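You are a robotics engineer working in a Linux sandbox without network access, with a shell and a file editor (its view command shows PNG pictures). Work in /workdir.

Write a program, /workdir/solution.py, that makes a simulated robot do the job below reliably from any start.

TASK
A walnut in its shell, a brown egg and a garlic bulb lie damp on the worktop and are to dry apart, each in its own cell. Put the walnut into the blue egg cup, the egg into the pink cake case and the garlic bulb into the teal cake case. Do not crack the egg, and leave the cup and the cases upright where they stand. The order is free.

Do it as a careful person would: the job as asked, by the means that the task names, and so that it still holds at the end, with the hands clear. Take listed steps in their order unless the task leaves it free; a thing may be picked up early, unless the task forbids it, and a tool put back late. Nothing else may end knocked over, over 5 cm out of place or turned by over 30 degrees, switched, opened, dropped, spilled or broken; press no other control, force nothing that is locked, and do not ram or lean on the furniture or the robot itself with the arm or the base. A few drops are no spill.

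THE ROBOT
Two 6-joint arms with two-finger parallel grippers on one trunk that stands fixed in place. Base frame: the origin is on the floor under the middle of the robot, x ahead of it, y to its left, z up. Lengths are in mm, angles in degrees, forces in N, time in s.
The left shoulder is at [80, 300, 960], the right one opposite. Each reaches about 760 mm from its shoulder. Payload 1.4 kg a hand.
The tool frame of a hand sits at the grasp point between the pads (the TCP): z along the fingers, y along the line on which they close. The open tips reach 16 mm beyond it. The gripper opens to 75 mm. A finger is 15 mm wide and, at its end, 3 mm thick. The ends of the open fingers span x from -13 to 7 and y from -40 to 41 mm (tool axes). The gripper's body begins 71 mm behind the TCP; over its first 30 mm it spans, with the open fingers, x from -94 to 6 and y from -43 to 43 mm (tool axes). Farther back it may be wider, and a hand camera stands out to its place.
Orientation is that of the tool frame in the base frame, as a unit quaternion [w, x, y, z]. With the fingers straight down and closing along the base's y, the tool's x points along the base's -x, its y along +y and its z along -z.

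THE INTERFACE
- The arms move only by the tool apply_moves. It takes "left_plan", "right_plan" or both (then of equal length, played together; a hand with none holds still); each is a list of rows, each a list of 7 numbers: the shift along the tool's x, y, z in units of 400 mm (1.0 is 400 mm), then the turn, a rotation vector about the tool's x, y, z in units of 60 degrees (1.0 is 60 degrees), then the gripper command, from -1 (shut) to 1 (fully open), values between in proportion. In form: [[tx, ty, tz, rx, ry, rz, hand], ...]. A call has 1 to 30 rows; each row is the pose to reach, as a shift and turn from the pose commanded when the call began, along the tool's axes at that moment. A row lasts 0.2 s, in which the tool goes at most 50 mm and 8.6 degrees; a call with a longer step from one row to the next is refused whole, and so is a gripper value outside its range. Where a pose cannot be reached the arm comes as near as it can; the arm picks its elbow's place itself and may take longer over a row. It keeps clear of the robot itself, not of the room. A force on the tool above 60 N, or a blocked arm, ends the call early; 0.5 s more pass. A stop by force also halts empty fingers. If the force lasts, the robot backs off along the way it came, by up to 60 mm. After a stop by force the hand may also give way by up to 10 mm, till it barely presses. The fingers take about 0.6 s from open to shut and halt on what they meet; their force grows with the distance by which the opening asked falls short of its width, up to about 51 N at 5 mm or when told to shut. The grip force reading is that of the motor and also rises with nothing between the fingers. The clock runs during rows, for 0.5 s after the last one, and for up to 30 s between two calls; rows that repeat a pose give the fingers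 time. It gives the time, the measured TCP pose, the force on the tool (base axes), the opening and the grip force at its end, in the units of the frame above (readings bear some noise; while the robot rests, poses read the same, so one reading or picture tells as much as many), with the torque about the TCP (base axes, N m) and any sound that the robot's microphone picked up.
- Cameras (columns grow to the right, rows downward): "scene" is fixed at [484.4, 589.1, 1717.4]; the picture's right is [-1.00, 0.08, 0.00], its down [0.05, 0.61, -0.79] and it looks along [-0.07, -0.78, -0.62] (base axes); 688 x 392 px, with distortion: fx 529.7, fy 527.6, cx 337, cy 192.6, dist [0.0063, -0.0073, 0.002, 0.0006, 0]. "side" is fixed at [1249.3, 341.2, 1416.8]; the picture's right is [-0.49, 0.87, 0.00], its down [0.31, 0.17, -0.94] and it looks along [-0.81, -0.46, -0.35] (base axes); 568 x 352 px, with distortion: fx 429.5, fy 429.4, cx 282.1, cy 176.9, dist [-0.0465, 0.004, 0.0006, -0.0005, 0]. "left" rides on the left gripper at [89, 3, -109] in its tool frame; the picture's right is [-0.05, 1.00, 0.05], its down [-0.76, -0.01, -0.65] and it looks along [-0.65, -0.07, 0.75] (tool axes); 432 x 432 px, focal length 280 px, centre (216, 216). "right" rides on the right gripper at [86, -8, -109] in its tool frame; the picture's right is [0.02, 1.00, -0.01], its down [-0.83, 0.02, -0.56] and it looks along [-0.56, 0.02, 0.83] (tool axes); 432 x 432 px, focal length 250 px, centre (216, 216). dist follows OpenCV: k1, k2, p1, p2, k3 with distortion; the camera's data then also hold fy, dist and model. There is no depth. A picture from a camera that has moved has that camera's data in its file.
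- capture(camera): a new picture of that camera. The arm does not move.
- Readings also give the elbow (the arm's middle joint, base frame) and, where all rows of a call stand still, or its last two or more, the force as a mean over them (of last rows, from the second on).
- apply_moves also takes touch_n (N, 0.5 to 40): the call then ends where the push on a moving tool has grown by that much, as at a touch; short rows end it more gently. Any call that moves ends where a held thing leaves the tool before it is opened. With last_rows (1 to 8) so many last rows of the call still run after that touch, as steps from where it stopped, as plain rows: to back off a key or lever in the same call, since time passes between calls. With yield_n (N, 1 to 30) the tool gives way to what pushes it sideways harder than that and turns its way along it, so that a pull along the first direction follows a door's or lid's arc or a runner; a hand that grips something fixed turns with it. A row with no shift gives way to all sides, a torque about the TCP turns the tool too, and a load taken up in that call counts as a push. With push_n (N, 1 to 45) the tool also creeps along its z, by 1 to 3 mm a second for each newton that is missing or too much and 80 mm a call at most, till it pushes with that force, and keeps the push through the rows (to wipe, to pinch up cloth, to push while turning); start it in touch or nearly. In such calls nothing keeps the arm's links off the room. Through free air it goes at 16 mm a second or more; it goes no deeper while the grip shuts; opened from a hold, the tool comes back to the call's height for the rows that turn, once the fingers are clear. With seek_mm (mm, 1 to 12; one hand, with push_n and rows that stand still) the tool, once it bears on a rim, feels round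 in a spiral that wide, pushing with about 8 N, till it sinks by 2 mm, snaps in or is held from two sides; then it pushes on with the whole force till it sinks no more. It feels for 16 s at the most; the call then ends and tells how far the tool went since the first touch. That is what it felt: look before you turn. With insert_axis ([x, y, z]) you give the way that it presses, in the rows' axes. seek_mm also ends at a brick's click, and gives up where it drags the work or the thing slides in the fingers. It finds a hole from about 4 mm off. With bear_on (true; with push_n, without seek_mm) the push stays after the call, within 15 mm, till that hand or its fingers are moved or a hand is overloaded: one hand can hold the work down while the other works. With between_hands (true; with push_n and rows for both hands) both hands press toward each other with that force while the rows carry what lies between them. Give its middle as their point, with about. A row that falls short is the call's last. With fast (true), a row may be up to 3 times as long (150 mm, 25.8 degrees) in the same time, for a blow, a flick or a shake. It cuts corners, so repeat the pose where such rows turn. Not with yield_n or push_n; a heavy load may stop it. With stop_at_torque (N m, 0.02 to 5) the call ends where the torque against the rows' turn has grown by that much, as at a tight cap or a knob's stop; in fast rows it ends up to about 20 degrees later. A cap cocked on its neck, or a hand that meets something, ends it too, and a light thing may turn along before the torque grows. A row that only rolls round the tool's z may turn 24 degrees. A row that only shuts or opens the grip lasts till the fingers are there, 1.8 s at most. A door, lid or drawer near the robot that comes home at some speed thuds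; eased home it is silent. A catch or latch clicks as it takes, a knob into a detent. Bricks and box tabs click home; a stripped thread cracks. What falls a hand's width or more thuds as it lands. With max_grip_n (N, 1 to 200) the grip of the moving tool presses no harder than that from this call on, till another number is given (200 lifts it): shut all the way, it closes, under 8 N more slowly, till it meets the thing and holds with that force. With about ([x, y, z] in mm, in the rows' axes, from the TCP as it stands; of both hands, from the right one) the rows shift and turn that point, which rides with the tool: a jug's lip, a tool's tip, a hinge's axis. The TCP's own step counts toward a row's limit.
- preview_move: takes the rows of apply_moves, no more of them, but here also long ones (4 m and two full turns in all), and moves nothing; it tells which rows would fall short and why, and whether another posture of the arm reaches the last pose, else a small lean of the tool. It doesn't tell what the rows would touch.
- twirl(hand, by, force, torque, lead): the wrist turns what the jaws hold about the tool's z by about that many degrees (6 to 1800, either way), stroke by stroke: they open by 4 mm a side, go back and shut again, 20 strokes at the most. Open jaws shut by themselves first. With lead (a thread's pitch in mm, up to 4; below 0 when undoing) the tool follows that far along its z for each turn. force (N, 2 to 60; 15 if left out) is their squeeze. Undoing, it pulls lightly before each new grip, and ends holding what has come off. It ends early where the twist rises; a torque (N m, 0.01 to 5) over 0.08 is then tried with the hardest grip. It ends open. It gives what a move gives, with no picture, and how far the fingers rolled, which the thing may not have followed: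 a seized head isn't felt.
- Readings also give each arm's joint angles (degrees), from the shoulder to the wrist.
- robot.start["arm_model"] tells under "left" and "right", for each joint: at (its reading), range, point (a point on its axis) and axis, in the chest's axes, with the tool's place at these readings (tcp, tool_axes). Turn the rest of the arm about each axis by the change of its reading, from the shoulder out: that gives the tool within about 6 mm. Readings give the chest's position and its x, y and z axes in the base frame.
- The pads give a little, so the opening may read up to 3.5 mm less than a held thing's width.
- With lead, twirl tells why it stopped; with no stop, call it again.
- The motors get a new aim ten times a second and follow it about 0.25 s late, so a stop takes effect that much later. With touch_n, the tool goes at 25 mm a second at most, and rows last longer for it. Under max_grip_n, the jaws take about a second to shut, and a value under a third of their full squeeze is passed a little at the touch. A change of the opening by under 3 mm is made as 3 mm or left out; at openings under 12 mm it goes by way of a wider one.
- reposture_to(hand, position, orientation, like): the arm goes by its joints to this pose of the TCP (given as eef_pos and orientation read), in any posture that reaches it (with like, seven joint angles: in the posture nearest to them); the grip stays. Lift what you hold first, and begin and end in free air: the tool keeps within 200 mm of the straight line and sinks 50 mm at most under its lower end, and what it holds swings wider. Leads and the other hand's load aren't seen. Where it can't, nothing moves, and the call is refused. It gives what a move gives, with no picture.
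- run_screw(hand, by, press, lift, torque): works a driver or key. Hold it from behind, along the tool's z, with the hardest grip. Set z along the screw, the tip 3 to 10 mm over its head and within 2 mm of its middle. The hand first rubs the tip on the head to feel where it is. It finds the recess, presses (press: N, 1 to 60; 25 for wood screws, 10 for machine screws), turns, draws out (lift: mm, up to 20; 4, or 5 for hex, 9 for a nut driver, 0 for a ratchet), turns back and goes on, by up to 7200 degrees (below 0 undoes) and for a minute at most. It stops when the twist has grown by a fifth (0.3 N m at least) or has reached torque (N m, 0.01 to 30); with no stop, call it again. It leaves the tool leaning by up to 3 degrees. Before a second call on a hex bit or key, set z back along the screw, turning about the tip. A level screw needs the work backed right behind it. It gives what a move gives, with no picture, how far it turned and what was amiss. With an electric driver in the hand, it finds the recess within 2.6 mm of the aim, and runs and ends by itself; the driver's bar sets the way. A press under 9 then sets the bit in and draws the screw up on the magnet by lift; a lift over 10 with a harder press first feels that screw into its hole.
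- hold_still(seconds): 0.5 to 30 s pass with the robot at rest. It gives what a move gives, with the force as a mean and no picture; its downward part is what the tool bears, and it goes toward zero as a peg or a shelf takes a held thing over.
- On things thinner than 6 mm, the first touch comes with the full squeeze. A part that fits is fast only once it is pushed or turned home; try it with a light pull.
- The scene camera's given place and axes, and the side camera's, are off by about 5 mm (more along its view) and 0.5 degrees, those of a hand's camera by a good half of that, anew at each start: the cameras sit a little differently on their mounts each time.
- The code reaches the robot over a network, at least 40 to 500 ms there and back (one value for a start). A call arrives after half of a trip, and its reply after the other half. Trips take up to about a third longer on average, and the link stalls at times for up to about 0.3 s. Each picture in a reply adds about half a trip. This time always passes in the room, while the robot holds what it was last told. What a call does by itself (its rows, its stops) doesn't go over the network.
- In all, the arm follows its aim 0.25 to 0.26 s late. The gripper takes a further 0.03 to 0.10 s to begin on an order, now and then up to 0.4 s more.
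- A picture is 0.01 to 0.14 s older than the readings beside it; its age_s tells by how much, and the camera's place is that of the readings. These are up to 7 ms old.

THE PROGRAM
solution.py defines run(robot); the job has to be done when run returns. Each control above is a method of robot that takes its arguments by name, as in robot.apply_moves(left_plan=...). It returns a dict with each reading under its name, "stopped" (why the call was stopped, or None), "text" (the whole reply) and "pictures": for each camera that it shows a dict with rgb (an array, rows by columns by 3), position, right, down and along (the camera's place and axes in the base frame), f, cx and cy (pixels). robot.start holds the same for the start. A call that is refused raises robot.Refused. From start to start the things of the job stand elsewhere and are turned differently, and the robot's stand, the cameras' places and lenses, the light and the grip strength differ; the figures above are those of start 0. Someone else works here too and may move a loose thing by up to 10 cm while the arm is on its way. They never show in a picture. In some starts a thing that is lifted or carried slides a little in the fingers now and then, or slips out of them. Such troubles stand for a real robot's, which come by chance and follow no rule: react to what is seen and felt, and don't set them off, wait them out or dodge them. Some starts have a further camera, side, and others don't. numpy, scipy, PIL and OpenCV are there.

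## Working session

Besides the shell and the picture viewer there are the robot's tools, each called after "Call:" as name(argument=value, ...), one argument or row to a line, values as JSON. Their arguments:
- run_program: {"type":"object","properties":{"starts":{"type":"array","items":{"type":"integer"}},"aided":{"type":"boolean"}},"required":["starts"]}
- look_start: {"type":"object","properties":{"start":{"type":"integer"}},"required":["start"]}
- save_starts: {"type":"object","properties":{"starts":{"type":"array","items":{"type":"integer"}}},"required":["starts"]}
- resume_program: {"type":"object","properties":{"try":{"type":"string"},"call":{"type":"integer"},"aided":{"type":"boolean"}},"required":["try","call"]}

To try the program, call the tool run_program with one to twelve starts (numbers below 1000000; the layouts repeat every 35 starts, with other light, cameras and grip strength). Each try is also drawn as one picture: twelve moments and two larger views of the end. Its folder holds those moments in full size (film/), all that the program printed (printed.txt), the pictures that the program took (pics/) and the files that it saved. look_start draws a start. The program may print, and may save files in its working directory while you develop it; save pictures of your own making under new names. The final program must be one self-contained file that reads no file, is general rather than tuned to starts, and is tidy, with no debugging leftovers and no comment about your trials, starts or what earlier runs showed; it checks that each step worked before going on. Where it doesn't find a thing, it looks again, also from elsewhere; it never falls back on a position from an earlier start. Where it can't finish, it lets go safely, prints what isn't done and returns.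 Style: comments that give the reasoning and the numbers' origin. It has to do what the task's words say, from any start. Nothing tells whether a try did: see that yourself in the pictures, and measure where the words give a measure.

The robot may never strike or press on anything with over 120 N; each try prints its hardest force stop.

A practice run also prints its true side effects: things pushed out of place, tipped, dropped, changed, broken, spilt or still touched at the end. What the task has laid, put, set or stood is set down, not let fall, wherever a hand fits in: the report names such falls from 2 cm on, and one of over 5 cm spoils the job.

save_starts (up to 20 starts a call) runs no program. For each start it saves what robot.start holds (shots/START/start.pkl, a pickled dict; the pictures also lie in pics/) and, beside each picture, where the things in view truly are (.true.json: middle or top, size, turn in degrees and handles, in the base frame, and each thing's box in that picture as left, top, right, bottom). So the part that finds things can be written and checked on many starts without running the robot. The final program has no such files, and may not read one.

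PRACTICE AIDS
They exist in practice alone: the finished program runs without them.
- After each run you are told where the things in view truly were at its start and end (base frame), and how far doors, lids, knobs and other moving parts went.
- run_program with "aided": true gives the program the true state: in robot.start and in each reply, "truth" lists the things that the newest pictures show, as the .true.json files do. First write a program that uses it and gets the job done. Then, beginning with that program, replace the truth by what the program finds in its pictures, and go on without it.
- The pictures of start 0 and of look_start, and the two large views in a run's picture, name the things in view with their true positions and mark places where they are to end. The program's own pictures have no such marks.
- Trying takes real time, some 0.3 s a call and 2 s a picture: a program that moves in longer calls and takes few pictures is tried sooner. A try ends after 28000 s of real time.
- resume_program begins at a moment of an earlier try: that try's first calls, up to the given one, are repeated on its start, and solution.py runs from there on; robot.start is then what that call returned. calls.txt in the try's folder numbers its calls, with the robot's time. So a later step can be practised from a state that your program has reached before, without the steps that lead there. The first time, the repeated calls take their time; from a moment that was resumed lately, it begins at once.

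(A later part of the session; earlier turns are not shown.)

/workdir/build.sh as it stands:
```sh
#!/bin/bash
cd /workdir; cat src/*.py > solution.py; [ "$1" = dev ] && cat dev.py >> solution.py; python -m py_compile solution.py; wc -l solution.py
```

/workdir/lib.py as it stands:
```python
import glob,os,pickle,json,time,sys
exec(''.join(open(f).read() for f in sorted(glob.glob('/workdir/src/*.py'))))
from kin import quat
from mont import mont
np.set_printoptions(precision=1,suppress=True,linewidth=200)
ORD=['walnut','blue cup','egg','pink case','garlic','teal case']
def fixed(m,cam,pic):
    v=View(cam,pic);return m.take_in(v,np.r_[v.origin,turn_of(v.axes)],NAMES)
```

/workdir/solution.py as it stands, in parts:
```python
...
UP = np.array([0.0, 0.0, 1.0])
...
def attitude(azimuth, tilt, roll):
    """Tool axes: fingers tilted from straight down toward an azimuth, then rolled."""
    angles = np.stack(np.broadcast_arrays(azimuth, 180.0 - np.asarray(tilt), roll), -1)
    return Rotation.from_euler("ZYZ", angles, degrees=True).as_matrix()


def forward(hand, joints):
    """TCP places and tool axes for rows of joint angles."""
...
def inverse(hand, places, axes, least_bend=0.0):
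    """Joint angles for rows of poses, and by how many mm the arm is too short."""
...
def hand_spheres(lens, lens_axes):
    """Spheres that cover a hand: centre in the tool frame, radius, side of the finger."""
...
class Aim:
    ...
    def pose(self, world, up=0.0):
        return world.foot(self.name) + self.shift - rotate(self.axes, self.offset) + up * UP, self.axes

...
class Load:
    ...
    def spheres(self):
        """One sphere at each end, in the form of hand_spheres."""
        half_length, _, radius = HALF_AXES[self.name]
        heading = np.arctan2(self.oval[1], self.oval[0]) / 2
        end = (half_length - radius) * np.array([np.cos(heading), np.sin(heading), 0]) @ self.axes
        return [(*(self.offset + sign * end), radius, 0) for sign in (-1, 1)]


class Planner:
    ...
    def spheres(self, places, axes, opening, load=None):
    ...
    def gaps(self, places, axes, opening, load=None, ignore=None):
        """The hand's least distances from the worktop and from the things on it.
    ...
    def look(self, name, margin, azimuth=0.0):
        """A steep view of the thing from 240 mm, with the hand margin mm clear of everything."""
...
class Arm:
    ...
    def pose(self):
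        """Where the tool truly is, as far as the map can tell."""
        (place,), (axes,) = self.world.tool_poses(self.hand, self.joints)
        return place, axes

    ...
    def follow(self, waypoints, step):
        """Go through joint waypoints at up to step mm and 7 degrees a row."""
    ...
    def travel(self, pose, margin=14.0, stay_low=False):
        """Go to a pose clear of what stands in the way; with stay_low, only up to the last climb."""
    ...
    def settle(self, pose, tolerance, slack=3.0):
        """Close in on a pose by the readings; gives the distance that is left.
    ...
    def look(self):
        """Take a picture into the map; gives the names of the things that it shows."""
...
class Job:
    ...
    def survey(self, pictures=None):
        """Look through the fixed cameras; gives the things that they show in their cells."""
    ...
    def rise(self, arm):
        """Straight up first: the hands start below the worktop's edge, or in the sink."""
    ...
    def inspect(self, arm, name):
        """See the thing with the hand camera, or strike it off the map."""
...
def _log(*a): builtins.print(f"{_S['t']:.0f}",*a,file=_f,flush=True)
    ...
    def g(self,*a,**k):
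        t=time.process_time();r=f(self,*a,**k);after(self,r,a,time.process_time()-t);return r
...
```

Call:
run_program(
  starts=[66,16,51,86,121],
  aided=true,
)

```text
start 66: the program ran to its end; ended at 52 s after 51 calls; force stops 0; side effects: none; picture: runs/025_start66/film.png
truly, at the start (base frame, mm): walnut middle [768.0, -69.0, 932.0], turned 34.0 degrees; egg cup middle [465.0, 86.0, 942.0], turned -171.0 degrees; egg middle [586.0, -250.0, 938.0], turned -122.0 degrees; silicone cake case middle [456.0, -205.0, 933.0], turned -63.0 degrees; garlic middle [485.0, -404.0, 937.0], turned -117.0 degrees; silicone cake case middle [601.0, -443.0, 933.0], turned 140.0 degrees; dishwasher start button middle [312.0, -405.0, 779.0], slid to -0.0 (shut 0.0, open 2.0); dishwasher program dial middle [317.0, -155.0, 785.0], turned to 0.0 degrees (shut 0.0, open 240.0); checked tea towel middle [382.0, 211.0, 607.0], its own corners [[389.0, 308.0, 361.0], [384.0, 115.0, 354.0], [383.0, 106.0, 537.0], [394.0, 305.0, 536.0]], 4% lying open; right sink cupboard door middle [459.0, 319.0, 509.0], turned to 0.0 degrees (shut 0.0, open 80.0); dishwasher door middle [358.0, -243.0, 475.0], turned to -0.0 degrees (shut 0.0, open 88.0)
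truly, at the end (base frame, mm): walnut middle [597.0, -113.0, 933.0], turned -2.0 degrees; egg cup middle [465.0, 86.0, 942.0], turned -171.0 degrees; egg middle [586.0, -250.0, 938.0], turned -122.0 degrees; silicone cake case middle [456.0, -205.0, 933.0], turned -63.0 degrees; garlic middle [485.0, -404.0, 937.0], turned -117.0 degrees; silicone cake case middle [601.0, -443.0, 933.0], turned 140.0 degrees; green tea jar middle [843.0, -448.0, 975.0], turned -106.0 degrees; checked tea towel middle [382.0, 211.0, 607.0], its own corners [[389.0, 308.0, 361.0], [384.0, 115.0, 354.0], [383.0, 106.0, 537.0], [394.0, 305.0, 536.0]], 4% lying open
truly, parts that move: dishwasher start button slides from 0 (shut) to 2 (open) mm: -0 at the start, -0 to -0 on the way, -0 at the end; dishwasher program dial turns from 0 (shut) to 240 (open) degrees: 0 at the start, 0 to 0 on the way, 0 at the end; right sink cupboard door turns from 0 (shut) to 80 (open) degrees: 0 at the start, 0 to 0 on the way, 0 at the end; dishwasher door turns from 0 (shut) to 88 (open) degrees: -0 at the start, -0 to -0 on the way, -0 at the end
FETCHED

start 16: the program ran to its end; ended at 169 s after 156 calls; force stops 0; side effects: none; picture: runs/025_start16/film.png
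truly, at the start (base frame, mm): walnut middle [796.0, -49.0, 915.0], turned 3.0 degrees; egg cup middle [736.0, 15.0, 924.0], turned 175.0 degrees; egg middle [716.0, -125.0, 921.0], turned -41.0 degrees; silicone cake case middle [538.0, -129.0, 916.0], turned -150.0 degrees; garlic middle [586.0, -316.0, 920.0], turned -136.0 degrees; silicone cake case middle [789.0, -308.0, 916.0], turned 178.0 degrees; dishwasher start button middle [424.0, -383.0, 763.0], slid to -0.0 (shut 0.0, open 2.0); dishwasher program dial middle [411.0, -133.0, 769.0], turned to 0.0 degrees (shut 0.0, open 240.0); checked tea towel middle [450.0, 237.0, 591.0], its own corners [[451.0, 334.0, 345.0], [459.0, 141.0, 337.0], [459.0, 133.0, 521.0], [456.0, 331.0, 519.0]], 4% lying open; right sink cupboard door middle [519.0, 350.0, 492.0], turned to 0.0 degrees (shut 0.0, open 80.0); dishwasher door middle [459.0, -217.0, 459.0], turned to -0.0 degrees (shut 0.0, open 88.0)
truly, at the end (base frame, mm): walnut middle [643.0, -213.0, 912.0], turned -160.0 degrees; egg cup middle [736.0, 15.0, 924.0], turned 175.0 degrees; egg middle [536.0, -130.0, 928.0], turned -17.0 degrees; silicone cake case middle [534.0, -128.0, 916.0], turned -151.0 degrees; garlic middle [790.0, -310.0, 923.0], turned -162.0 degrees; silicone cake case middle [793.0, -313.0, 916.0], turned 174.0 degrees; green tea jar middle [933.0, -383.0, 959.0], turned -145.0 degrees; cocoa nibs jar middle [943.0, -484.0, 971.0], turned -84.0 degrees
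truly, parts that move: dishwasher start button slides from 0 (shut) to 2 (open) mm: -0 at the start, -0 to -0 on the way, -0 at the end; dishwasher program dial turns from 0 (shut) to 240 (open) degrees: 0 at the start, 0 to 0 on the way, 0 at the end; right sink cupboard door turns from 0 (shut) to 80 (open) degrees: 0 at the start, 0 to 0 on the way, 0 at the end; dishwasher door turns from 0 (shut) to 88 (open) degrees: -0 at the start, -0 to -0 on the way, -0 at the end; dishwasher power button slides from 0 (shut) to 2 (open) mm: -0 at the start, -0 to -0 on the way, -0 at the end
Setback: there is no room for the hand at the walnut.
FETCHED

start 51: the program ran to its end; ended at 193 s after 190 calls; force stops 0; side effects: none; picture: runs/025_start51/film.png
truly, at the start (base frame, mm): walnut middle [796.0, -49.0, 915.0], turned 3.0 degrees; egg cup middle [736.0, 15.0, 924.0], turned 175.0 degrees; egg middle [716.0, -125.0, 921.0], turned -41.0 degrees; silicone cake case middle [538.0, -129.0, 916.0], turned -150.0 degrees; garlic middle [586.0, -316.0, 920.0], turned -136.0 degrees; silicone cake case middle [789.0, -308.0, 916.0], turned 178.0 degrees; dishwasher start button middle [424.0, -383.0, 763.0], slid to -0.0 (shut 0.0, open 2.0); dishwasher program dial middle [411.0, -133.0, 769.0], turned to 0.0 degrees (shut 0.0, open 240.0); checked tea towel middle [450.0, 237.0, 591.0], its own corners [[451.0, 334.0, 345.0], [459.0, 141.0, 337.0], [459.0, 133.0, 521.0], [456.0, 331.0, 519.0]], 4% lying open; right sink cupboard door middle [519.0, 350.0, 492.0], turned to 0.0 degrees (shut 0.0, open 80.0); dishwasher door middle [459.0, -217.0, 459.0], turned to -0.0 degrees (shut 0.0, open 88.0)
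truly, at the end (base frame, mm): walnut middle [819.0, -60.0, 915.0], turned -4.0 degrees; egg cup middle [736.0, 15.0, 924.0], turned 175.0 degrees; egg middle [539.0, -128.0, 930.0], turned -10.0 degrees; silicone cake case middle [536.0, -129.0, 916.0], turned -145.0 degrees; garlic middle [789.0, -309.0, 922.0], turned -120.0 degrees; silicone cake case middle [791.0, -310.0, 916.0], turned 172.0 degrees; dishwasher start button middle [424.0, -383.0, 763.0], slid to -0.0 (shut 0.0, open 2.0); dishwasher program dial middle [411.0, -133.0, 769.0], turned to 0.0 degrees (shut 0.0, open 240.0); dishwasher power button middle [418.0, -33.0, 763.0], slid to -0.0 (shut 0.0, open 2.0)
truly, parts that move: dishwasher start button slides from 0 (shut) to 2 (open) mm: -0 at the start, -0 to -0 on the way, -0 at the end; dishwasher program dial turns from 0 (shut) to 240 (open) degrees: 0 at the start, 0 to 0 on the way, 0 at the end; right sink cupboard door turns from 0 (shut) to 80 (open) degrees: 0 at the start, 0 to 0 on the way, 0 at the end; dishwasher door turns from 0 (shut) to 88 (open) degrees: -0 at the start, -0 to -0 on the way, -0 at the end; dishwasher power button slides from 0 (shut) to 2 (open) mm: -0 at the start, -0 to -0 on the way, -0 at the end
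Setback: the fingers shut to 0 mm on the walnut, not to 29.
Setback: the fingers shut to 0 mm on the walnut, not to 29.
Not done: the walnut is not in the blue cup.

start 86: the program ran to its end; ended at 236 s after 190 calls; force stops 0; side effects: none; picture: runs/025_start86/film.png
truly, at the start (base frame, mm): walnut middle [796.0, -49.0, 915.0], turned 3.0 degrees; egg cup middle [736.0, 15.0, 924.0], turned 175.0 degrees; egg middle [716.0, -125.0, 921.0], turned -41.0 degrees; silicone cake case middle [538.0, -129.0, 916.0], turned -150.0 degrees; garlic middle [586.0, -316.0, 920.0], turned -136.0 degrees; silicone cake case middle [789.0, -308.0, 916.0], turned 178.0 degrees; dishwasher start button middle [424.0, -383.0, 763.0], slid to -0.0 (shut 0.0, open 2.0); dishwasher program dial middle [411.0, -133.0, 769.0], turned to 0.0 degrees (shut 0.0, open 240.0); checked tea towel middle [450.0, 237.0, 591.0], its own corners [[451.0, 334.0, 345.0], [459.0, 141.0, 337.0], [459.0, 133.0, 521.0], [456.0, 331.0, 519.0]], 4% lying open; right sink cupboard door middle [519.0, 350.0, 492.0], turned to 0.0 degrees (shut 0.0, open 80.0); dishwasher door middle [459.0, -217.0, 459.0], turned to -0.0 degrees (shut 0.0, open 88.0)
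truly, at the end (base frame, mm): walnut middle [808.0, -55.0, 915.0], turned -1.0 degrees; egg cup middle [736.0, 15.0, 924.0], turned 175.0 degrees; egg middle [541.0, -129.0, 934.0], turned -123.0 degrees; silicone cake case middle [539.0, -129.0, 916.0], turned -151.0 degrees; garlic middle [788.0, -307.0, 923.0], turned -132.0 degrees; silicone cake case middle [789.0, -309.0, 916.0], turned 176.0 degrees; dishwasher start button middle [424.0, -383.0, 763.0], slid to -0.0 (shut 0.0, open 2.0); dishwasher program dial middle [411.0, -133.0, 769.0], turned to 0.0 degrees (shut 0.0, open 240.0); dishwasher power button middle [418.0, -33.0, 763.0], slid to -0.0 (shut 0.0, open 2.0)
truly, parts that move: dishwasher start button slides from 0 (shut) to 2 (open) mm: -0 at the start, -0 to -0 on the way, -0 at the end; dishwasher program dial turns from 0 (shut) to 240 (open) degrees: 0 at the start, 0 to 0 on the way, 0 at the end; right sink cupboard door turns from 0 (shut) to 80 (open) degrees: 0 at the start, 0 to 0 on the way, 0 at the end; dishwasher door turns from 0 (shut) to 88 (open) degrees: -0 at the start, -0 to -0 on the way, -0 at the end; dishwasher power button slides from 0 (shut) to 2 (open) mm: -0 at the start, -0 to -0 on the way, -0 at the end
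Setback: the fingers shut to 0 mm on the walnut, not to 29.
Setback: the fingers shut to 0 mm on the walnut, not to 28.
Not done: the walnut is not in the blue cup.

start 121: the program ran to its end; ended at 196 s after 173 calls; force stops 0; side effects: none; picture: runs/025_start121/film.png
truly, at the start (base frame, mm): walnut middle [796.0, -49.0, 915.0], turned 3.0 degrees; egg cup middle [736.0, 15.0, 924.0], turned 175.0 degrees; egg middle [716.0, -125.0, 921.0], turned -41.0 degrees; silicone cake case middle [538.0, -129.0, 916.0], turned -150.0 degrees; garlic middle [586.0, -316.0, 920.0], turned -136.0 degrees; silicone cake case middle [789.0, -308.0, 916.0], turned 178.0 degrees; dishwasher start button middle [424.0, -383.0, 763.0], slid to -0.0 (shut 0.0, open 2.0); dishwasher program dial middle [411.0, -133.0, 769.0], turned to 0.0 degrees (shut 0.0, open 240.0); checked tea towel middle [450.0, 237.0, 591.0], its own corners [[451.0, 334.0, 345.0], [459.0, 141.0, 337.0], [459.0, 133.0, 521.0], [456.0, 331.0, 519.0]], 4% lying open; right sink cupboard door middle [519.0, 350.0, 492.0], turned to 0.0 degrees (shut 0.0, open 80.0); dishwasher door middle [459.0, -217.0, 459.0], turned to -0.0 degrees (shut 0.0, open 88.0)
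truly, at the end (base frame, mm): walnut middle [804.0, -45.0, 916.0], turned 3.0 degrees; egg cup middle [736.0, 15.0, 924.0], turned 175.0 degrees; egg middle [538.0, -131.0, 929.0], turned -18.0 degrees; silicone cake case middle [537.0, -129.0, 916.0], turned -150.0 degrees; garlic middle [785.0, -304.0, 923.0], turned -124.0 degrees; silicone cake case middle [788.0, -305.0, 916.0], turned 178.0 degrees; dishwasher start button middle [424.0, -383.0, 763.0], slid to -0.0 (shut 0.0, open 2.0); dishwasher program dial middle [411.0, -133.0, 769.0], turned to 0.0 degrees (shut 0.0, open 240.0); dishwasher power button middle [418.0, -33.0, 763.0], slid to -0.0 (shut 0.0, open 2.0)
truly, parts that move: dishwasher start button slides from 0 (shut) to 2 (open) mm: -0 at the start, -0 to -0 on the way, -0 at the end; dishwasher program dial turns from 0 (shut) to 240 (open) degrees: 0 at the start, 0 to 0 on the way, 0 at the end; right sink cupboard door turns from 0 (shut) to 80 (open) degrees: 0 at the start, 0 to 0 on the way, 0 at the end; dishwasher door turns from 0 (shut) to 88 (open) degrees: -0 at the start, -0 to -0 on the way, -0 at the end; dishwasher power button slides from 0 (shut) to 2 (open) mm: -0 at the start, -0 to -0 on the way, -0 at the end
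Setback: the fingers shut to 0 mm on the walnut, not to 29.
Setback: the fingers shut to 0 mm on the walnut, not to 28.
Not done: the walnut is not in the blue cup.
```

```bash
cd /workdir && for s in 16 51 86 121; do echo == $s; grep -E "grasp walnut|X |PRINT|lnut@" runs/025_start$s/out.txt | awk '/grasp walnut/{p=1} /grasp (egg|garlic)/{p=0} p' | sed 's/ q \[.*//; s/table [0-9.]* \[[^]]*\]//; s/array//g; s/  */ /g; s/PLAN grasp walnut//' | grep -v "0. 0. 0." | cut -c1-130 | head -24; done
```

```text
== 16
133  right r 773 [ 13.7 73.9 -61.5 9. 0. 17.7 5.7] slope 58 w 29.3 strain [0.] gaps [0. 2.7]
136  right r 773 [ 14.6 73.8 -61.9 9.3 0. 17.3 6.7] slope 58 w 29.3 strain [0.] gaps [0. 2.8]
144 X 1 [25.5 1.2 30.1] 36.0 
146 X 2 [20.5 0.7 24.1] 36.0 
149 X 3 [11.9 3.8 19.2] 36.0 
150 settle err [-0.1 0.1 4.7] Fz 2.3 lnut@797,-49,14/1
150 X 4 [11.6 4.2 18.5] 36.0 
152 fingers (0,) 25.9 9.6 tcp [774.7 -48.6 24.8] lnut@801,-51,14/0
152 X 5 [ 9.7 2.7 16.5] 25.9 
156 settle err [-1.2 -0.6 0.2] Fz -1.8 lnut@794,-54,24/1
160 travel err [1. 0.3 4.4] lnut@624,-209,32/64
162 settle err [-1.1 0.1 -0.5] Fz -2.6 lnut@621,-210,18/64
164 fingers (32.9,) 32.9 0.0 tcp [ 618.1 -205.1 38.2] lnut@643,-213,11/120
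164 X 8 [12.1 -0.6 21.1] 32.9 
166 X 9 [12. -0.7 21.2] 30.0 
168 PRINT FETCHED
168 PRINT 
== 51
43  right r 781 [ 20.4 75.8 -61.5 11. 0. 14.5 10.5] slope 58 w 29.4 strain [0.] gaps [ 0. 18.3]
46  right r 781 [ 20.4 76. -62.2 10.9 0. 14.1 10.6] slope 59 w 29.3 strain [0.] gaps [-0.2 17.1]
54 X 1 [32.7 0.9 29.5] 36.5 
55 X 2 [22.8 1. 21.2] 36.5 
57 X 3 [13.4 2.5 18.1] 36.5 
65 settle err [-1.5 0.2 4.9] Fz 2.2 lnut@797,-49,14/0
65 X 4 [14.1 3.8 16.1] 36.4 
68 fingers (0,) 0.0 46.0 tcp [781.7 -46.8 17.7] lnut@805,-56,14/0
68 X 5 [ 9.8 -4.9 14.4] 0.0 
68 PRINT Setback: the fingers shut to 0 mm on the walnut, not to 29.
70 fingers (12.0,) 12.0 0.1 tcp [781.7 -46.2 18.8] lnut@806,-56,14/0
70 X 6 [10.8 -4. 14.4] 12.0 
73 X 7 [28.1 -3.7 64.3] 12.0 
98 X 8 [-173.8 274.4 112.8] 39.8 
99 X 9 [-168.6 273.5 128.1] 39.8 
159  right r 779 [ 12.4 74.3 -59.1 7. 0. 18. 4.9] slope 56 w 29.0 strain [0.7] gaps [-0.6 2.3]
165  right r 783 [ 15.4 74.8 -60. 10.4 0. 17.7 5.3] slope 57 w 28.8 strain [4.6] gaps [1. 2.]
167  right r 783 [ 13.6 74.8 -59.8 10.1 0. 18. 5.7] slope 57 w 28.8 strain [3.8] gaps [0.6 1.9]
174 X 10 [21.2 0.2 29.3] 37.5 
175 X 11 [20.1 0.8 23.3] 37.5 
176 X 12 [12.7 0.6 23.3] 37.5 
180 X 13 [13.5 2.4 20. ] 37.4 
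183 fingers (0,) 0.0 0.1 tcp [786.2 -56.8 19.8] lnut@819,-60,14/0
183 X 14 [ 9.2 -2.9 16.9] 0.0 
== 86
60  right r 780 [ 21.8 76.1 -62.1 11. 0. 14.5 10.8] slope 59 w 29.5 strain [0.] gaps [-0.1 17.4]
63  right r 781 [ 21.4 76.1 -62.5 11. 0. 14.4 10.7] slope 59 w 29.4 strain [-0.] gaps [-0.2 16.9]
73 X 1 [32.6 4.5 30.7] 35.9 
76 X 2 [22.6 -0.1 19.7] 35.9 
82 settle err [-2.2 0.2 1.6] Fz 1.4 lnut@797,-50,14/0
82 X 3 [14.8 4. 17.1] 35.9 
84 X 4 [14.8 4. 16.8] 35.9 
87 fingers (0,) 0.4 0.0 tcp [781.4 -47.9 21.3] lnut@803,-59,14/0
87 X 5 [10.7 -1.1 15.3] 0.4 
87 PRINT Setback: the fingers shut to 0 mm on the walnut, not to 29.
89 X 6 [10.4 -1.9 15.1] 12.6 
93 settle err [ 2.9 0.2 -1.7] Fz -3.3 lnut@805,-60,14/0
93 X 7 [26.9 -2.2 64.1] 12.6 
123 X 8 [-185.4 261.8 113.9] 38.6 
126 X 9 [-182.3 260.5 126.8] 38.4 
197  right r 785 [-14.2 73.7 64.6 10.4 0. 18. 4.7] slope 60 w 28.2 strain [2.2] gaps [0.1 1.9]
200  right r 785 [-14.9 73.7 64.5 10.4 0. 17.8 5.2] slope 60 w 28.2 strain [2.7] gaps [0. 2.1]
206 X 10 [29.1 0.6 45.6] 38.6 
209 X 11 [24.7 -0.1 30.6] 38.6 
212 X 12 [25.6 -0.3 30.7] 35.7 
213 X 13 [20.2 0.6 24.8] 35.7 
217 X 14 [12.9 -1.1 22.2] 35.7 
221 X 15 [12.4 -3.1 20.9] 35.7 
225 fingers (0,) 0.0 0.1 tcp [789.3 -68.3 25.9] lnut@808,-55,14/0
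== 121
46  right r 781 [ 22.4 75.9 -63.9 10.3 0. 16.5 9.5] slope 61 w 29.3 strain [0.3] gaps [-0.3 16.2]
49  right r 781 [ 23.1 76.1 -63.5 11. 0. 17.1 9.3] slope 60 w 29.4 strain [0.1] gaps [-0. 16.2]
57 X 1 [28.9 0.8 32.5] 37.3 
59 X 2 [23.1 0.7 23.5] 37.3 
62 X 3 [14.5 5. 18.8] 37.3 
64 X 4 [14.1 6.4 17.6] 37.3 
67 fingers (0,) 0.0 29.8 tcp [779.7 -45.7 21.4] lnut@802,-53,14/0
67 X 5 [11.7 -1. 15.5] 0.0 
67 PRINT Setback: the fingers shut to 0 mm on the walnut, not to 29.
70 X 6 [13.7 0.2 15. ] 12.0 
73 settle err [ 1.9 -0.1 -1.6] Fz -1.3 lnut@803,-54,14/0
73 X 7 [29.4 -0.4 65.6] 12.0 
164  right r 778 [-16.1 73.6 63.7 9.6 0. 17.9 10.4] slope 59 w 28.4 strain [1.9] gaps [0.4 2. ]
167  right r 778 [-16.1 73.6 63.7 9.6 0. 17.9 10.4] slope 59 w 28.3 strain [2.] gaps [0.4 2. ]
176 X 8 [31.1 -1.9 34.5] 35.5 
178 X 9 [20.3 -0.7 25.4] 35.5 
182 X 10 [14.4 -6.6 20.4] 35.5 
182 X 11 [14.4 -6.6 20.4] 35.5 
185 fingers (0,) 0.0 0.2 tcp [780.1 -58.6 31.2] lnut@804,-45,15/33
185 X 12 [14.6 -6.9 20.2] 0.0 
185 PRINT Setback: the fingers shut to 0 mm on the walnut, not to 28.
186 X 13 [14.6 -6.9 20.2] 12.0 
194 PRINT Not done: the walnut is not in the blue cup.
```

```bash
cd /workdir && head -c 1500 t_body.py; echo; head -c 1200 exp.py; echo; cat t_plan.py; python - <<'E'
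import cv2,numpy as np
ims=[cv2.imread(f'runs/025_start{s}/x{i:03d}.png') for i in (4,5) for s in (16,51,86,121)]
cv2.imwrite('v/a.png',np.vstack([np.hstack(ims[:4]),np.hstack(ims[4:])]))
E
```

```text
from lib import *
import re
ims=[]
for run in sys.argv[1:]:
    start,log=pickle.load(open(f'runs/{run}/log.pkl','rb'))
    class F: pass
    r=F();r.start=start;j=Job(r)
    errs=re.findall(r'VIEW \d+ right \S+ table \S+ \[([^\]]*)\]',open(f'runs/{run}/out.txt').read())
    err=np.median([list(map(float,e.split())) for e in errs],axis=0)
    last=start;n=0
    for k,kw,rep in log:
        if 'time' in rep: last=rep
        if k=='capture' and kw['camera'] in('scene','side') and n<2:
            n+=1
            a=j.arms[1];a.note(last);v=View(kw['camera'],rep['pictures'][kw['camera']])
            P,R=a.plan.spheres(*forward('right',a.joints+err),75.);P=P[0]
            c=v.project(P.mean(0));S=5;h=55
            im=cv2.warpAffine(rep['pictures'][kw['camera']]['rgb'],np.array([[S,0,-S*(c[0]-h)],[0,S,-S*(c[1]-h-10)]]),(2*h*S,2*h*S),flags=cv2.INTER_CUBIC)
            im=(255*(im/255)**.55).astype(np.uint8)
            for p,rr in zip(P[-9:-3],R[-9:-3]):
                u=(v.project(p)-c+[h,h+10])*S;cv2.circle(im,tuple(u.astype(int)),max(1,int(rr*S*v.lens[0,0]/((p-v.origin)@v.axes[:,2]))),(255,0,0),1)
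            for p in P[:80]:
                u=(v.project(p)-c+[h,h+10])*S;cv2.circle(im,tuple(u.astype(int)),1,(0,255,0),1)
            ims.append(im)
mont(ims,3,'v/a.png')

import builtins
_f=open('out.txt','w')
def print(*a): builtins.print(*a,file=_f,flush=True)
def run(robot):
    log=[];A={h:Arm(robot,h,log) for h in('left','right')};T=robot.start['truth'][:6];zt=T[0]['foot_top_z'][0]
    def best(h,p,extra=0,daz=0,roll=0):
        d=p-base(h);az=np.degrees(np.arctan2(d[1],d[0]))+daz
        for t in range(0,88,2):
            if ik(h,p,ori(az,t,roll)) is not None: return ori(az,t+extra,roll)
    def safe(p,R):
        for c,m in(([90,0,-115],25),([0,40,16],6),([0,-40,16],6)):
            c=p+R@c
            if c[2]<zt+m+8: return False
            for t in T:
                if np.hypot(*(c[:2]-t['centre'][:2]))<t['size'][0]/2+m+3 and c[2]<t['foot_top_z'][1]+m+8: return False
        return True
    for a in A.values():
        p=np.r_[a.p[:2],1030];a.go(p,best(a.h,p,2),joint=True)
    for k in range(3):
        h=min(A,key=lambda h:max(np.linalg.norm(t['centre']-base(h)) for t in T[2*k:2*k+2]));a=A[h];home=(a.p,a.R)
        for t in T[2*k:2*k+2]:
            c=np.array(t['centre']);u=(c-base(h))*[1,1,0];r=np.linalg.norm(u);u/=r;v=np.cross([0,0,1],u)
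            first=None
            for back,side,up,daz in((110,0,110,0),(70,60,80,-10),(70,-60,8
from lib import *
class Fake: pass
def setup(s):
    d=pickle.load(open(f'shots/{s}/start.pkl','rb'));T=json.load(open(f'shots/{s}/pics/000_scene.true.json'))['things'][:6]
    r=Fake();r.start=d;j=Job(r);m=j.world;m.fit['table'][0,0]=T[0]['foot_top_z'][0]-TABLE_GUESS
    for n,t in zip(ORD,T):
        m.begin_stay(n,t['centre']);y=np.radians(2*t['yaw']);m.fit['stay'][-1,2:]=np.cos(y),np.sin(y)
    return j,m
def I(v): return ','.join(str(int(round(x))) for x in v)
Planner.checked=lambda s,a:a
if __name__=='__main__':
  for s in map(int,sys.argv[1:]):
    j,m=setup(s)
    for th in sorted(JOBS,key=lambda n:(lambda r:(r<670,r))(min(j.distance(a,n) for a in j.arms))):
        c=JOBS[th];a=min(j.arms,key=lambda a:max(j.distance(a,n) for n in(th,c)));t0=time.time()
        def info(g,w,ig):
            p=g.pose(m);P=(p[0][None],p[1][None]);return f"{length((m.foot(g.name)+g.shift-PIVOT[a.hand])[:2]):.0f} [{I(g.choice)}] sl{slope(g.axes):.0f} st{a.plan.strain(*P)[0]:.0f} gap {I(np.ravel(a.plan.gaps(*P,w,ignore=ig)))}"
        def carry(p0,p1):
            r=a.plan.path(a.plan.readings(*p0)[0][0],a.plan.readings(*p1)[0][0],w,L,14);P,A=forward(a.hand,r);h=(P+A@L.offset)[:,2]-m.table-half_height(th)
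            return f"high {length(np.diff(P[:,:2],axis=0))[h[1:]>20].sum():.0f}mm max {h.max():.0f}"
        g=a.plan.grasp(th);op=g.width;w=m.width(th,g.axes[:,1]);o=info(g,op,th);L=Load(th,g.offset,g.axes,m.oval(th));p0=g.pose(m,11);mid=m.middle(th);del m.stays[th]
        poor=slope(g.axes)>20 or w>2*HALF_AXES[th][1]+5 or length(g.offset-GRIP_POINT[th])>5;x=''
        if poor:
            q=a.plan.rest(L,mid,w);x='REST '+info(q,w+7,None)+' '+carry(p0,q.pose(m,up=9));p0=q.pose(m,up=9)
        L.offset=np.array(GRIP_POINT[th],float);r=a.plan.release(L,c,w);y=carry(p0,r.pose(m,12))
        if poor or th=='egg' and int(y.split()[1][:-2])>110 or slope(r.axes)>15 or len(sys.argv)<5: print(s,th[:3],a.hand[0],o,f'w{w:.0f}',x,'|',info(r,w+LET_GO,None),y,f'{time.time()-t0:.1f}')
        m.placed.add(th)
```

View /workdir/v/a.png

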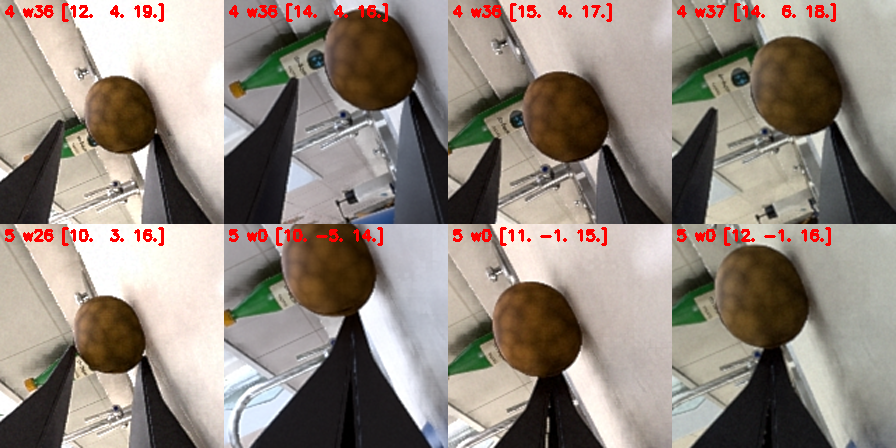

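```bash
cd /workdir && cat > x_env.py <<'E'

def _work(j):
    j.survey(j.robot.start['pictures'])
    for a in j.arms: j.rise(a)
    a=j.arms[1];m=j.world
    for n in('garlic','pink case','egg','blue cup','walnut'): j.inspect(a,n)
    def parts():
        P,R=a.plan.spheres(*a.pose(),a.width);g=P[0,:,2]-R-m.table;S=hand_spheres(*m.mounts['right']);g=g[:len(S)]
        f=S[:,3]==0
        return np.array([g[f&(S[:,2]>10)].min(),g[f&(S[:,2]<-30)].min(),g[S[:,3]==15].min(),g[S[:,3]==12].min(),g[S[:,3]==9].min(),g[-1]])
    for tilt,roll,op in((40,-50,30),(76,-61,30),(76,-61,5),(76,-45,30),(76,-25,30),(70,-35,30),(76,-80,30),(76,45,30),(76,61,30),(60,0,30)):
        A=attitude(17+(16*np.sin(np.radians(-roll))),tilt,roll);p=np.array([690,-85,m.table+60.]);a.opening=op
        p[2]-=a.plan.gaps(p,A,op)[0,0]
        a.travel((p+25*UP,A));a.settle((p+16*UP,A),2,1);a.look()
        _log('E att',tilt,roll,op,'mount',m.mounts['right'][0])
        for k in range(16):
            c,B=forward('right',a.command);a.follow(inverse('right',c-4*UP,B)[0],14)
            lead=forward('right',a.joints)[0][0,2]-forward('right',a.command)[0][0,2]
            if k>3:_log('E',round(lead,1),parts(),(a.joints-a.command)[3:],_S['r']['right_ft_force'][2])
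            if lead>19: break
        a.look();_log('E seen',parts(),'table',round(m.table-_S['z'],1))
        a.settle((p+30*UP,A),5)
Job.work=_work
E
./build.sh dev; cat x_env.py >> solution.py
```

```text
1448 solution.py
```

Call:
run_program(
  starts=[66],
  aided=true,
)

```text
start 66: the program ran to its end; ended at 179 s after 167 calls; force stops 0; side effects: none; picture: runs/026_start66/film.png
truly, at the start (base frame, mm): walnut middle [768.0, -69.0, 932.0], turned 34.0 degrees; egg cup middle [465.0, 86.0, 942.0], turned -171.0 degrees; egg middle [586.0, -250.0, 938.0], turned -122.0 degrees; silicone cake case middle [456.0, -205.0, 933.0], turned -63.0 degrees; garlic middle [485.0, -404.0, 937.0], turned -117.0 degrees; silicone cake case middle [601.0, -443.0, 933.0], turned 140.0 degrees; dishwasher start button middle [312.0, -405.0, 779.0], slid to -0.0 (shut 0.0, open 2.0); dishwasher program dial middle [317.0, -155.0, 785.0], turned to 0.0 degrees (shut 0.0, open 240.0); checked tea towel middle [382.0, 211.0, 607.0], its own corners [[389.0, 308.0, 361.0], [384.0, 115.0, 354.0], [383.0, 106.0, 537.0], [394.0, 305.0, 536.0]], 4% lying open; right sink cupboard door middle [459.0, 319.0, 509.0], turned to 0.0 degrees (shut 0.0, open 80.0); dishwasher door middle [358.0, -243.0, 475.0], turned to -0.0 degrees (shut 0.0, open 88.0)
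truly, at the end (base frame, mm): walnut middle [768.0, -69.0, 932.0], turned 34.0 degrees; egg cup middle [465.0, 86.0, 942.0], turned -171.0 degrees; egg middle [586.0, -250.0, 938.0], turned -122.0 degrees; silicone cake case middle [456.0, -205.0, 933.0], turned -63.0 degrees; garlic middle [485.0, -404.0, 937.0], turned -117.0 degrees; silicone cake case middle [601.0, -443.0, 933.0], turned 140.0 degrees; green tea jar middle [843.0, -448.0, 975.0], turned -106.0 degrees; kitchen roll middle [978.0, -363.0, 1030.0], turned -61.0 degrees; plug middle [964.0, 214.0, 934.0], turned -83.0 degrees; checked tea towel middle [382.0, 211.0, 607.0], its own corners [[389.0, 308.0, 361.0], [384.0, 115.0, 354.0], [383.0, 106.0, 537.0], [394.0, 305.0, 536.0]], 4% lying open
truly, parts that move: dishwasher start button slides from 0 (shut) to 2 (open) mm: -0 at the start, -0 to -0 on the way, -0 at the end; dishwasher program dial turns from 0 (shut) to 240 (open) degrees: 0 at the start, 0 to 0 on the way, 0 at the end; right sink cupboard door turns from 0 (shut) to 80 (open) degrees: 0 at the start, 0 to 0 on the way, 0 at the end; dishwasher door turns from 0 (shut) to 88 (open) degrees: -0 at the start, -0 to -0 on the way, -0 at the end; dishwasher power button slides from 0 (shut) to 2 (open) mm: -0 at the start, -0 to -0 on the way, -0 at the end
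```

```bash
cd /workdir && grep -E " E |PRINT" runs/026_start66/out.txt | cut -d' ' -f3- | sed 's/  */ /g' | awk '/att/{print;next} /seen/{print c;print a;print;next} {d=c;c=b;b=a;a=$0}'
```

```text
att 40 -50 30 mount [ 75.8 -7. -110.7]
14.8 [-2.8 30.6 39.7 51.5 73.8 63.8] [-0.1 0.8 0.3] 6.0
21.5 [-3.5 29.3 38.2 49.9 71.9 61.8] [-0.3 0.9 0.3] 4.1
seen [-0.3 32.2 41.1 52.6 74.9 64.7] table -2.6
att 76 -61 30 mount [ 75.8 -7. -110.7]
12.4 [ 2.6 4.1 2.4 4. 18.8 3.9] [1. 0.3 0.3] 2.9
20.9 [ 3.3 3.5 1.3 2.5 16.9 1.9] [0.1 0.3 0.4] 3.3
seen [ 4. 4.3 2.1 3.3 17.9 2.9] table -2.8
att 76 -61 5 mount [ 75.8 -7. -110.7]
11.3 [ 4.4 6.8 5.5 -2.8 12.7 -1.9] [ 0.1 0. -0.1] 1.8
19.3 [ 4.6 6.2 4.6 -4. 11.8 -2.8] [ 0.1 0.2 -0.4] 4.9
seen [ 4.7 6.4 4.8 -3.9 12.1 -2.4] table -2.8
att 76 -45 30 mount [ 75.8 -7. -110.7]
13.4 [18.9 22.6 23. 25.7 21.3 1.2] [ 0.6 -0.1 -0.2] 1.5
22.9 [20.6 23.2 23.1 25.5 20.6 0.3] [ 0.2 0.2 -0.2] 4.5
seen [20.9 23.5 23.4 25.8 21.2 1. ] table -2.7
att 76 -25 30 mount [ 75.8 -7. -110.7]
12.4 [41.7 49. 50.8 55.3 28.1 2.9] [ 0.6 0. -0.3] 2.4
22.6 [44. 50.2 51.6 55.8 27.9 2.4] [ 0.4 0.2 -0.3] 4.5
seen [44.3 50.5 51.9 56. 28.2 2.8] table -2.7
att 70 -35 30 mount [ 75.8 -7. -110.7]
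10.0 [14.7 26.2 29.6 35. 23. 1.5] [0.8 0.4 0.2] 2.3
19.2 [15.8 26.3 29.4 34.4 22.5 0.9] [ 0.5 0.9 -0.3] 3.8
seen [15.6 26.1 29.2 34.3 22.5 1. ] table -2.6
att 76 -80 30 mount [ 75.8 -7. -110.7]
11.7 [ 4.4 6. 1.8 3.1 41.5 33.9] [0.2 0.2 0.2] 2.2
20.5 [ 5.4 5.7 0.9 1.9 40.1 32.5] [-0.8 0.3 0.2] 2.4
seen [ 5.4 5.9 1.1 2.1 40.5 33. ] table -2.5
att 76 45 30 mount [ 75.8 -7. -110.7]
20.5 [ 5.4 5.7 0.9 1.9 40.1 32.5] [-0.8 0.3 0.2] 2.4
19.3 [32.3 35.6 35.8 38.4 25.9 1.8] [ 0.1 -0.4 -0. ] 4.1
seen [32.7 35.9 36.1 38.7 26.2 2.1] table -2.3
att 76 61 30 mount [ 75.8 -7. -110.7]
12.8 [12.2 14. 12.4 14.1 19.8 0.2] [ 0.2 -0.3 -0.3] 1.1
22.2 [13.7 14.5 12.4 13.8 19.6 -0. ] [ 0. -0.3 -0. ] 3.1
seen [14.3 15. 12.9 14.3 20. 0.3] table -2.2
att 60 0 30 mount [ 75.8 -7. -110.7]
13.5 [13. 39.5 46.1 57.2 23.3 -0.5] [0.6 0.2 0.2] 5.4
22.2 [13.7 39.9 46.5 57.5 23.3 -0.6] [1.6 0.1 0.1] 7.4
seen [14. 40.3 46.9 58. 23.8 -0.1] table -1.9
```

```bash
cd /workdir && ./build.sh dev
```

```text
1448 solution.py
```

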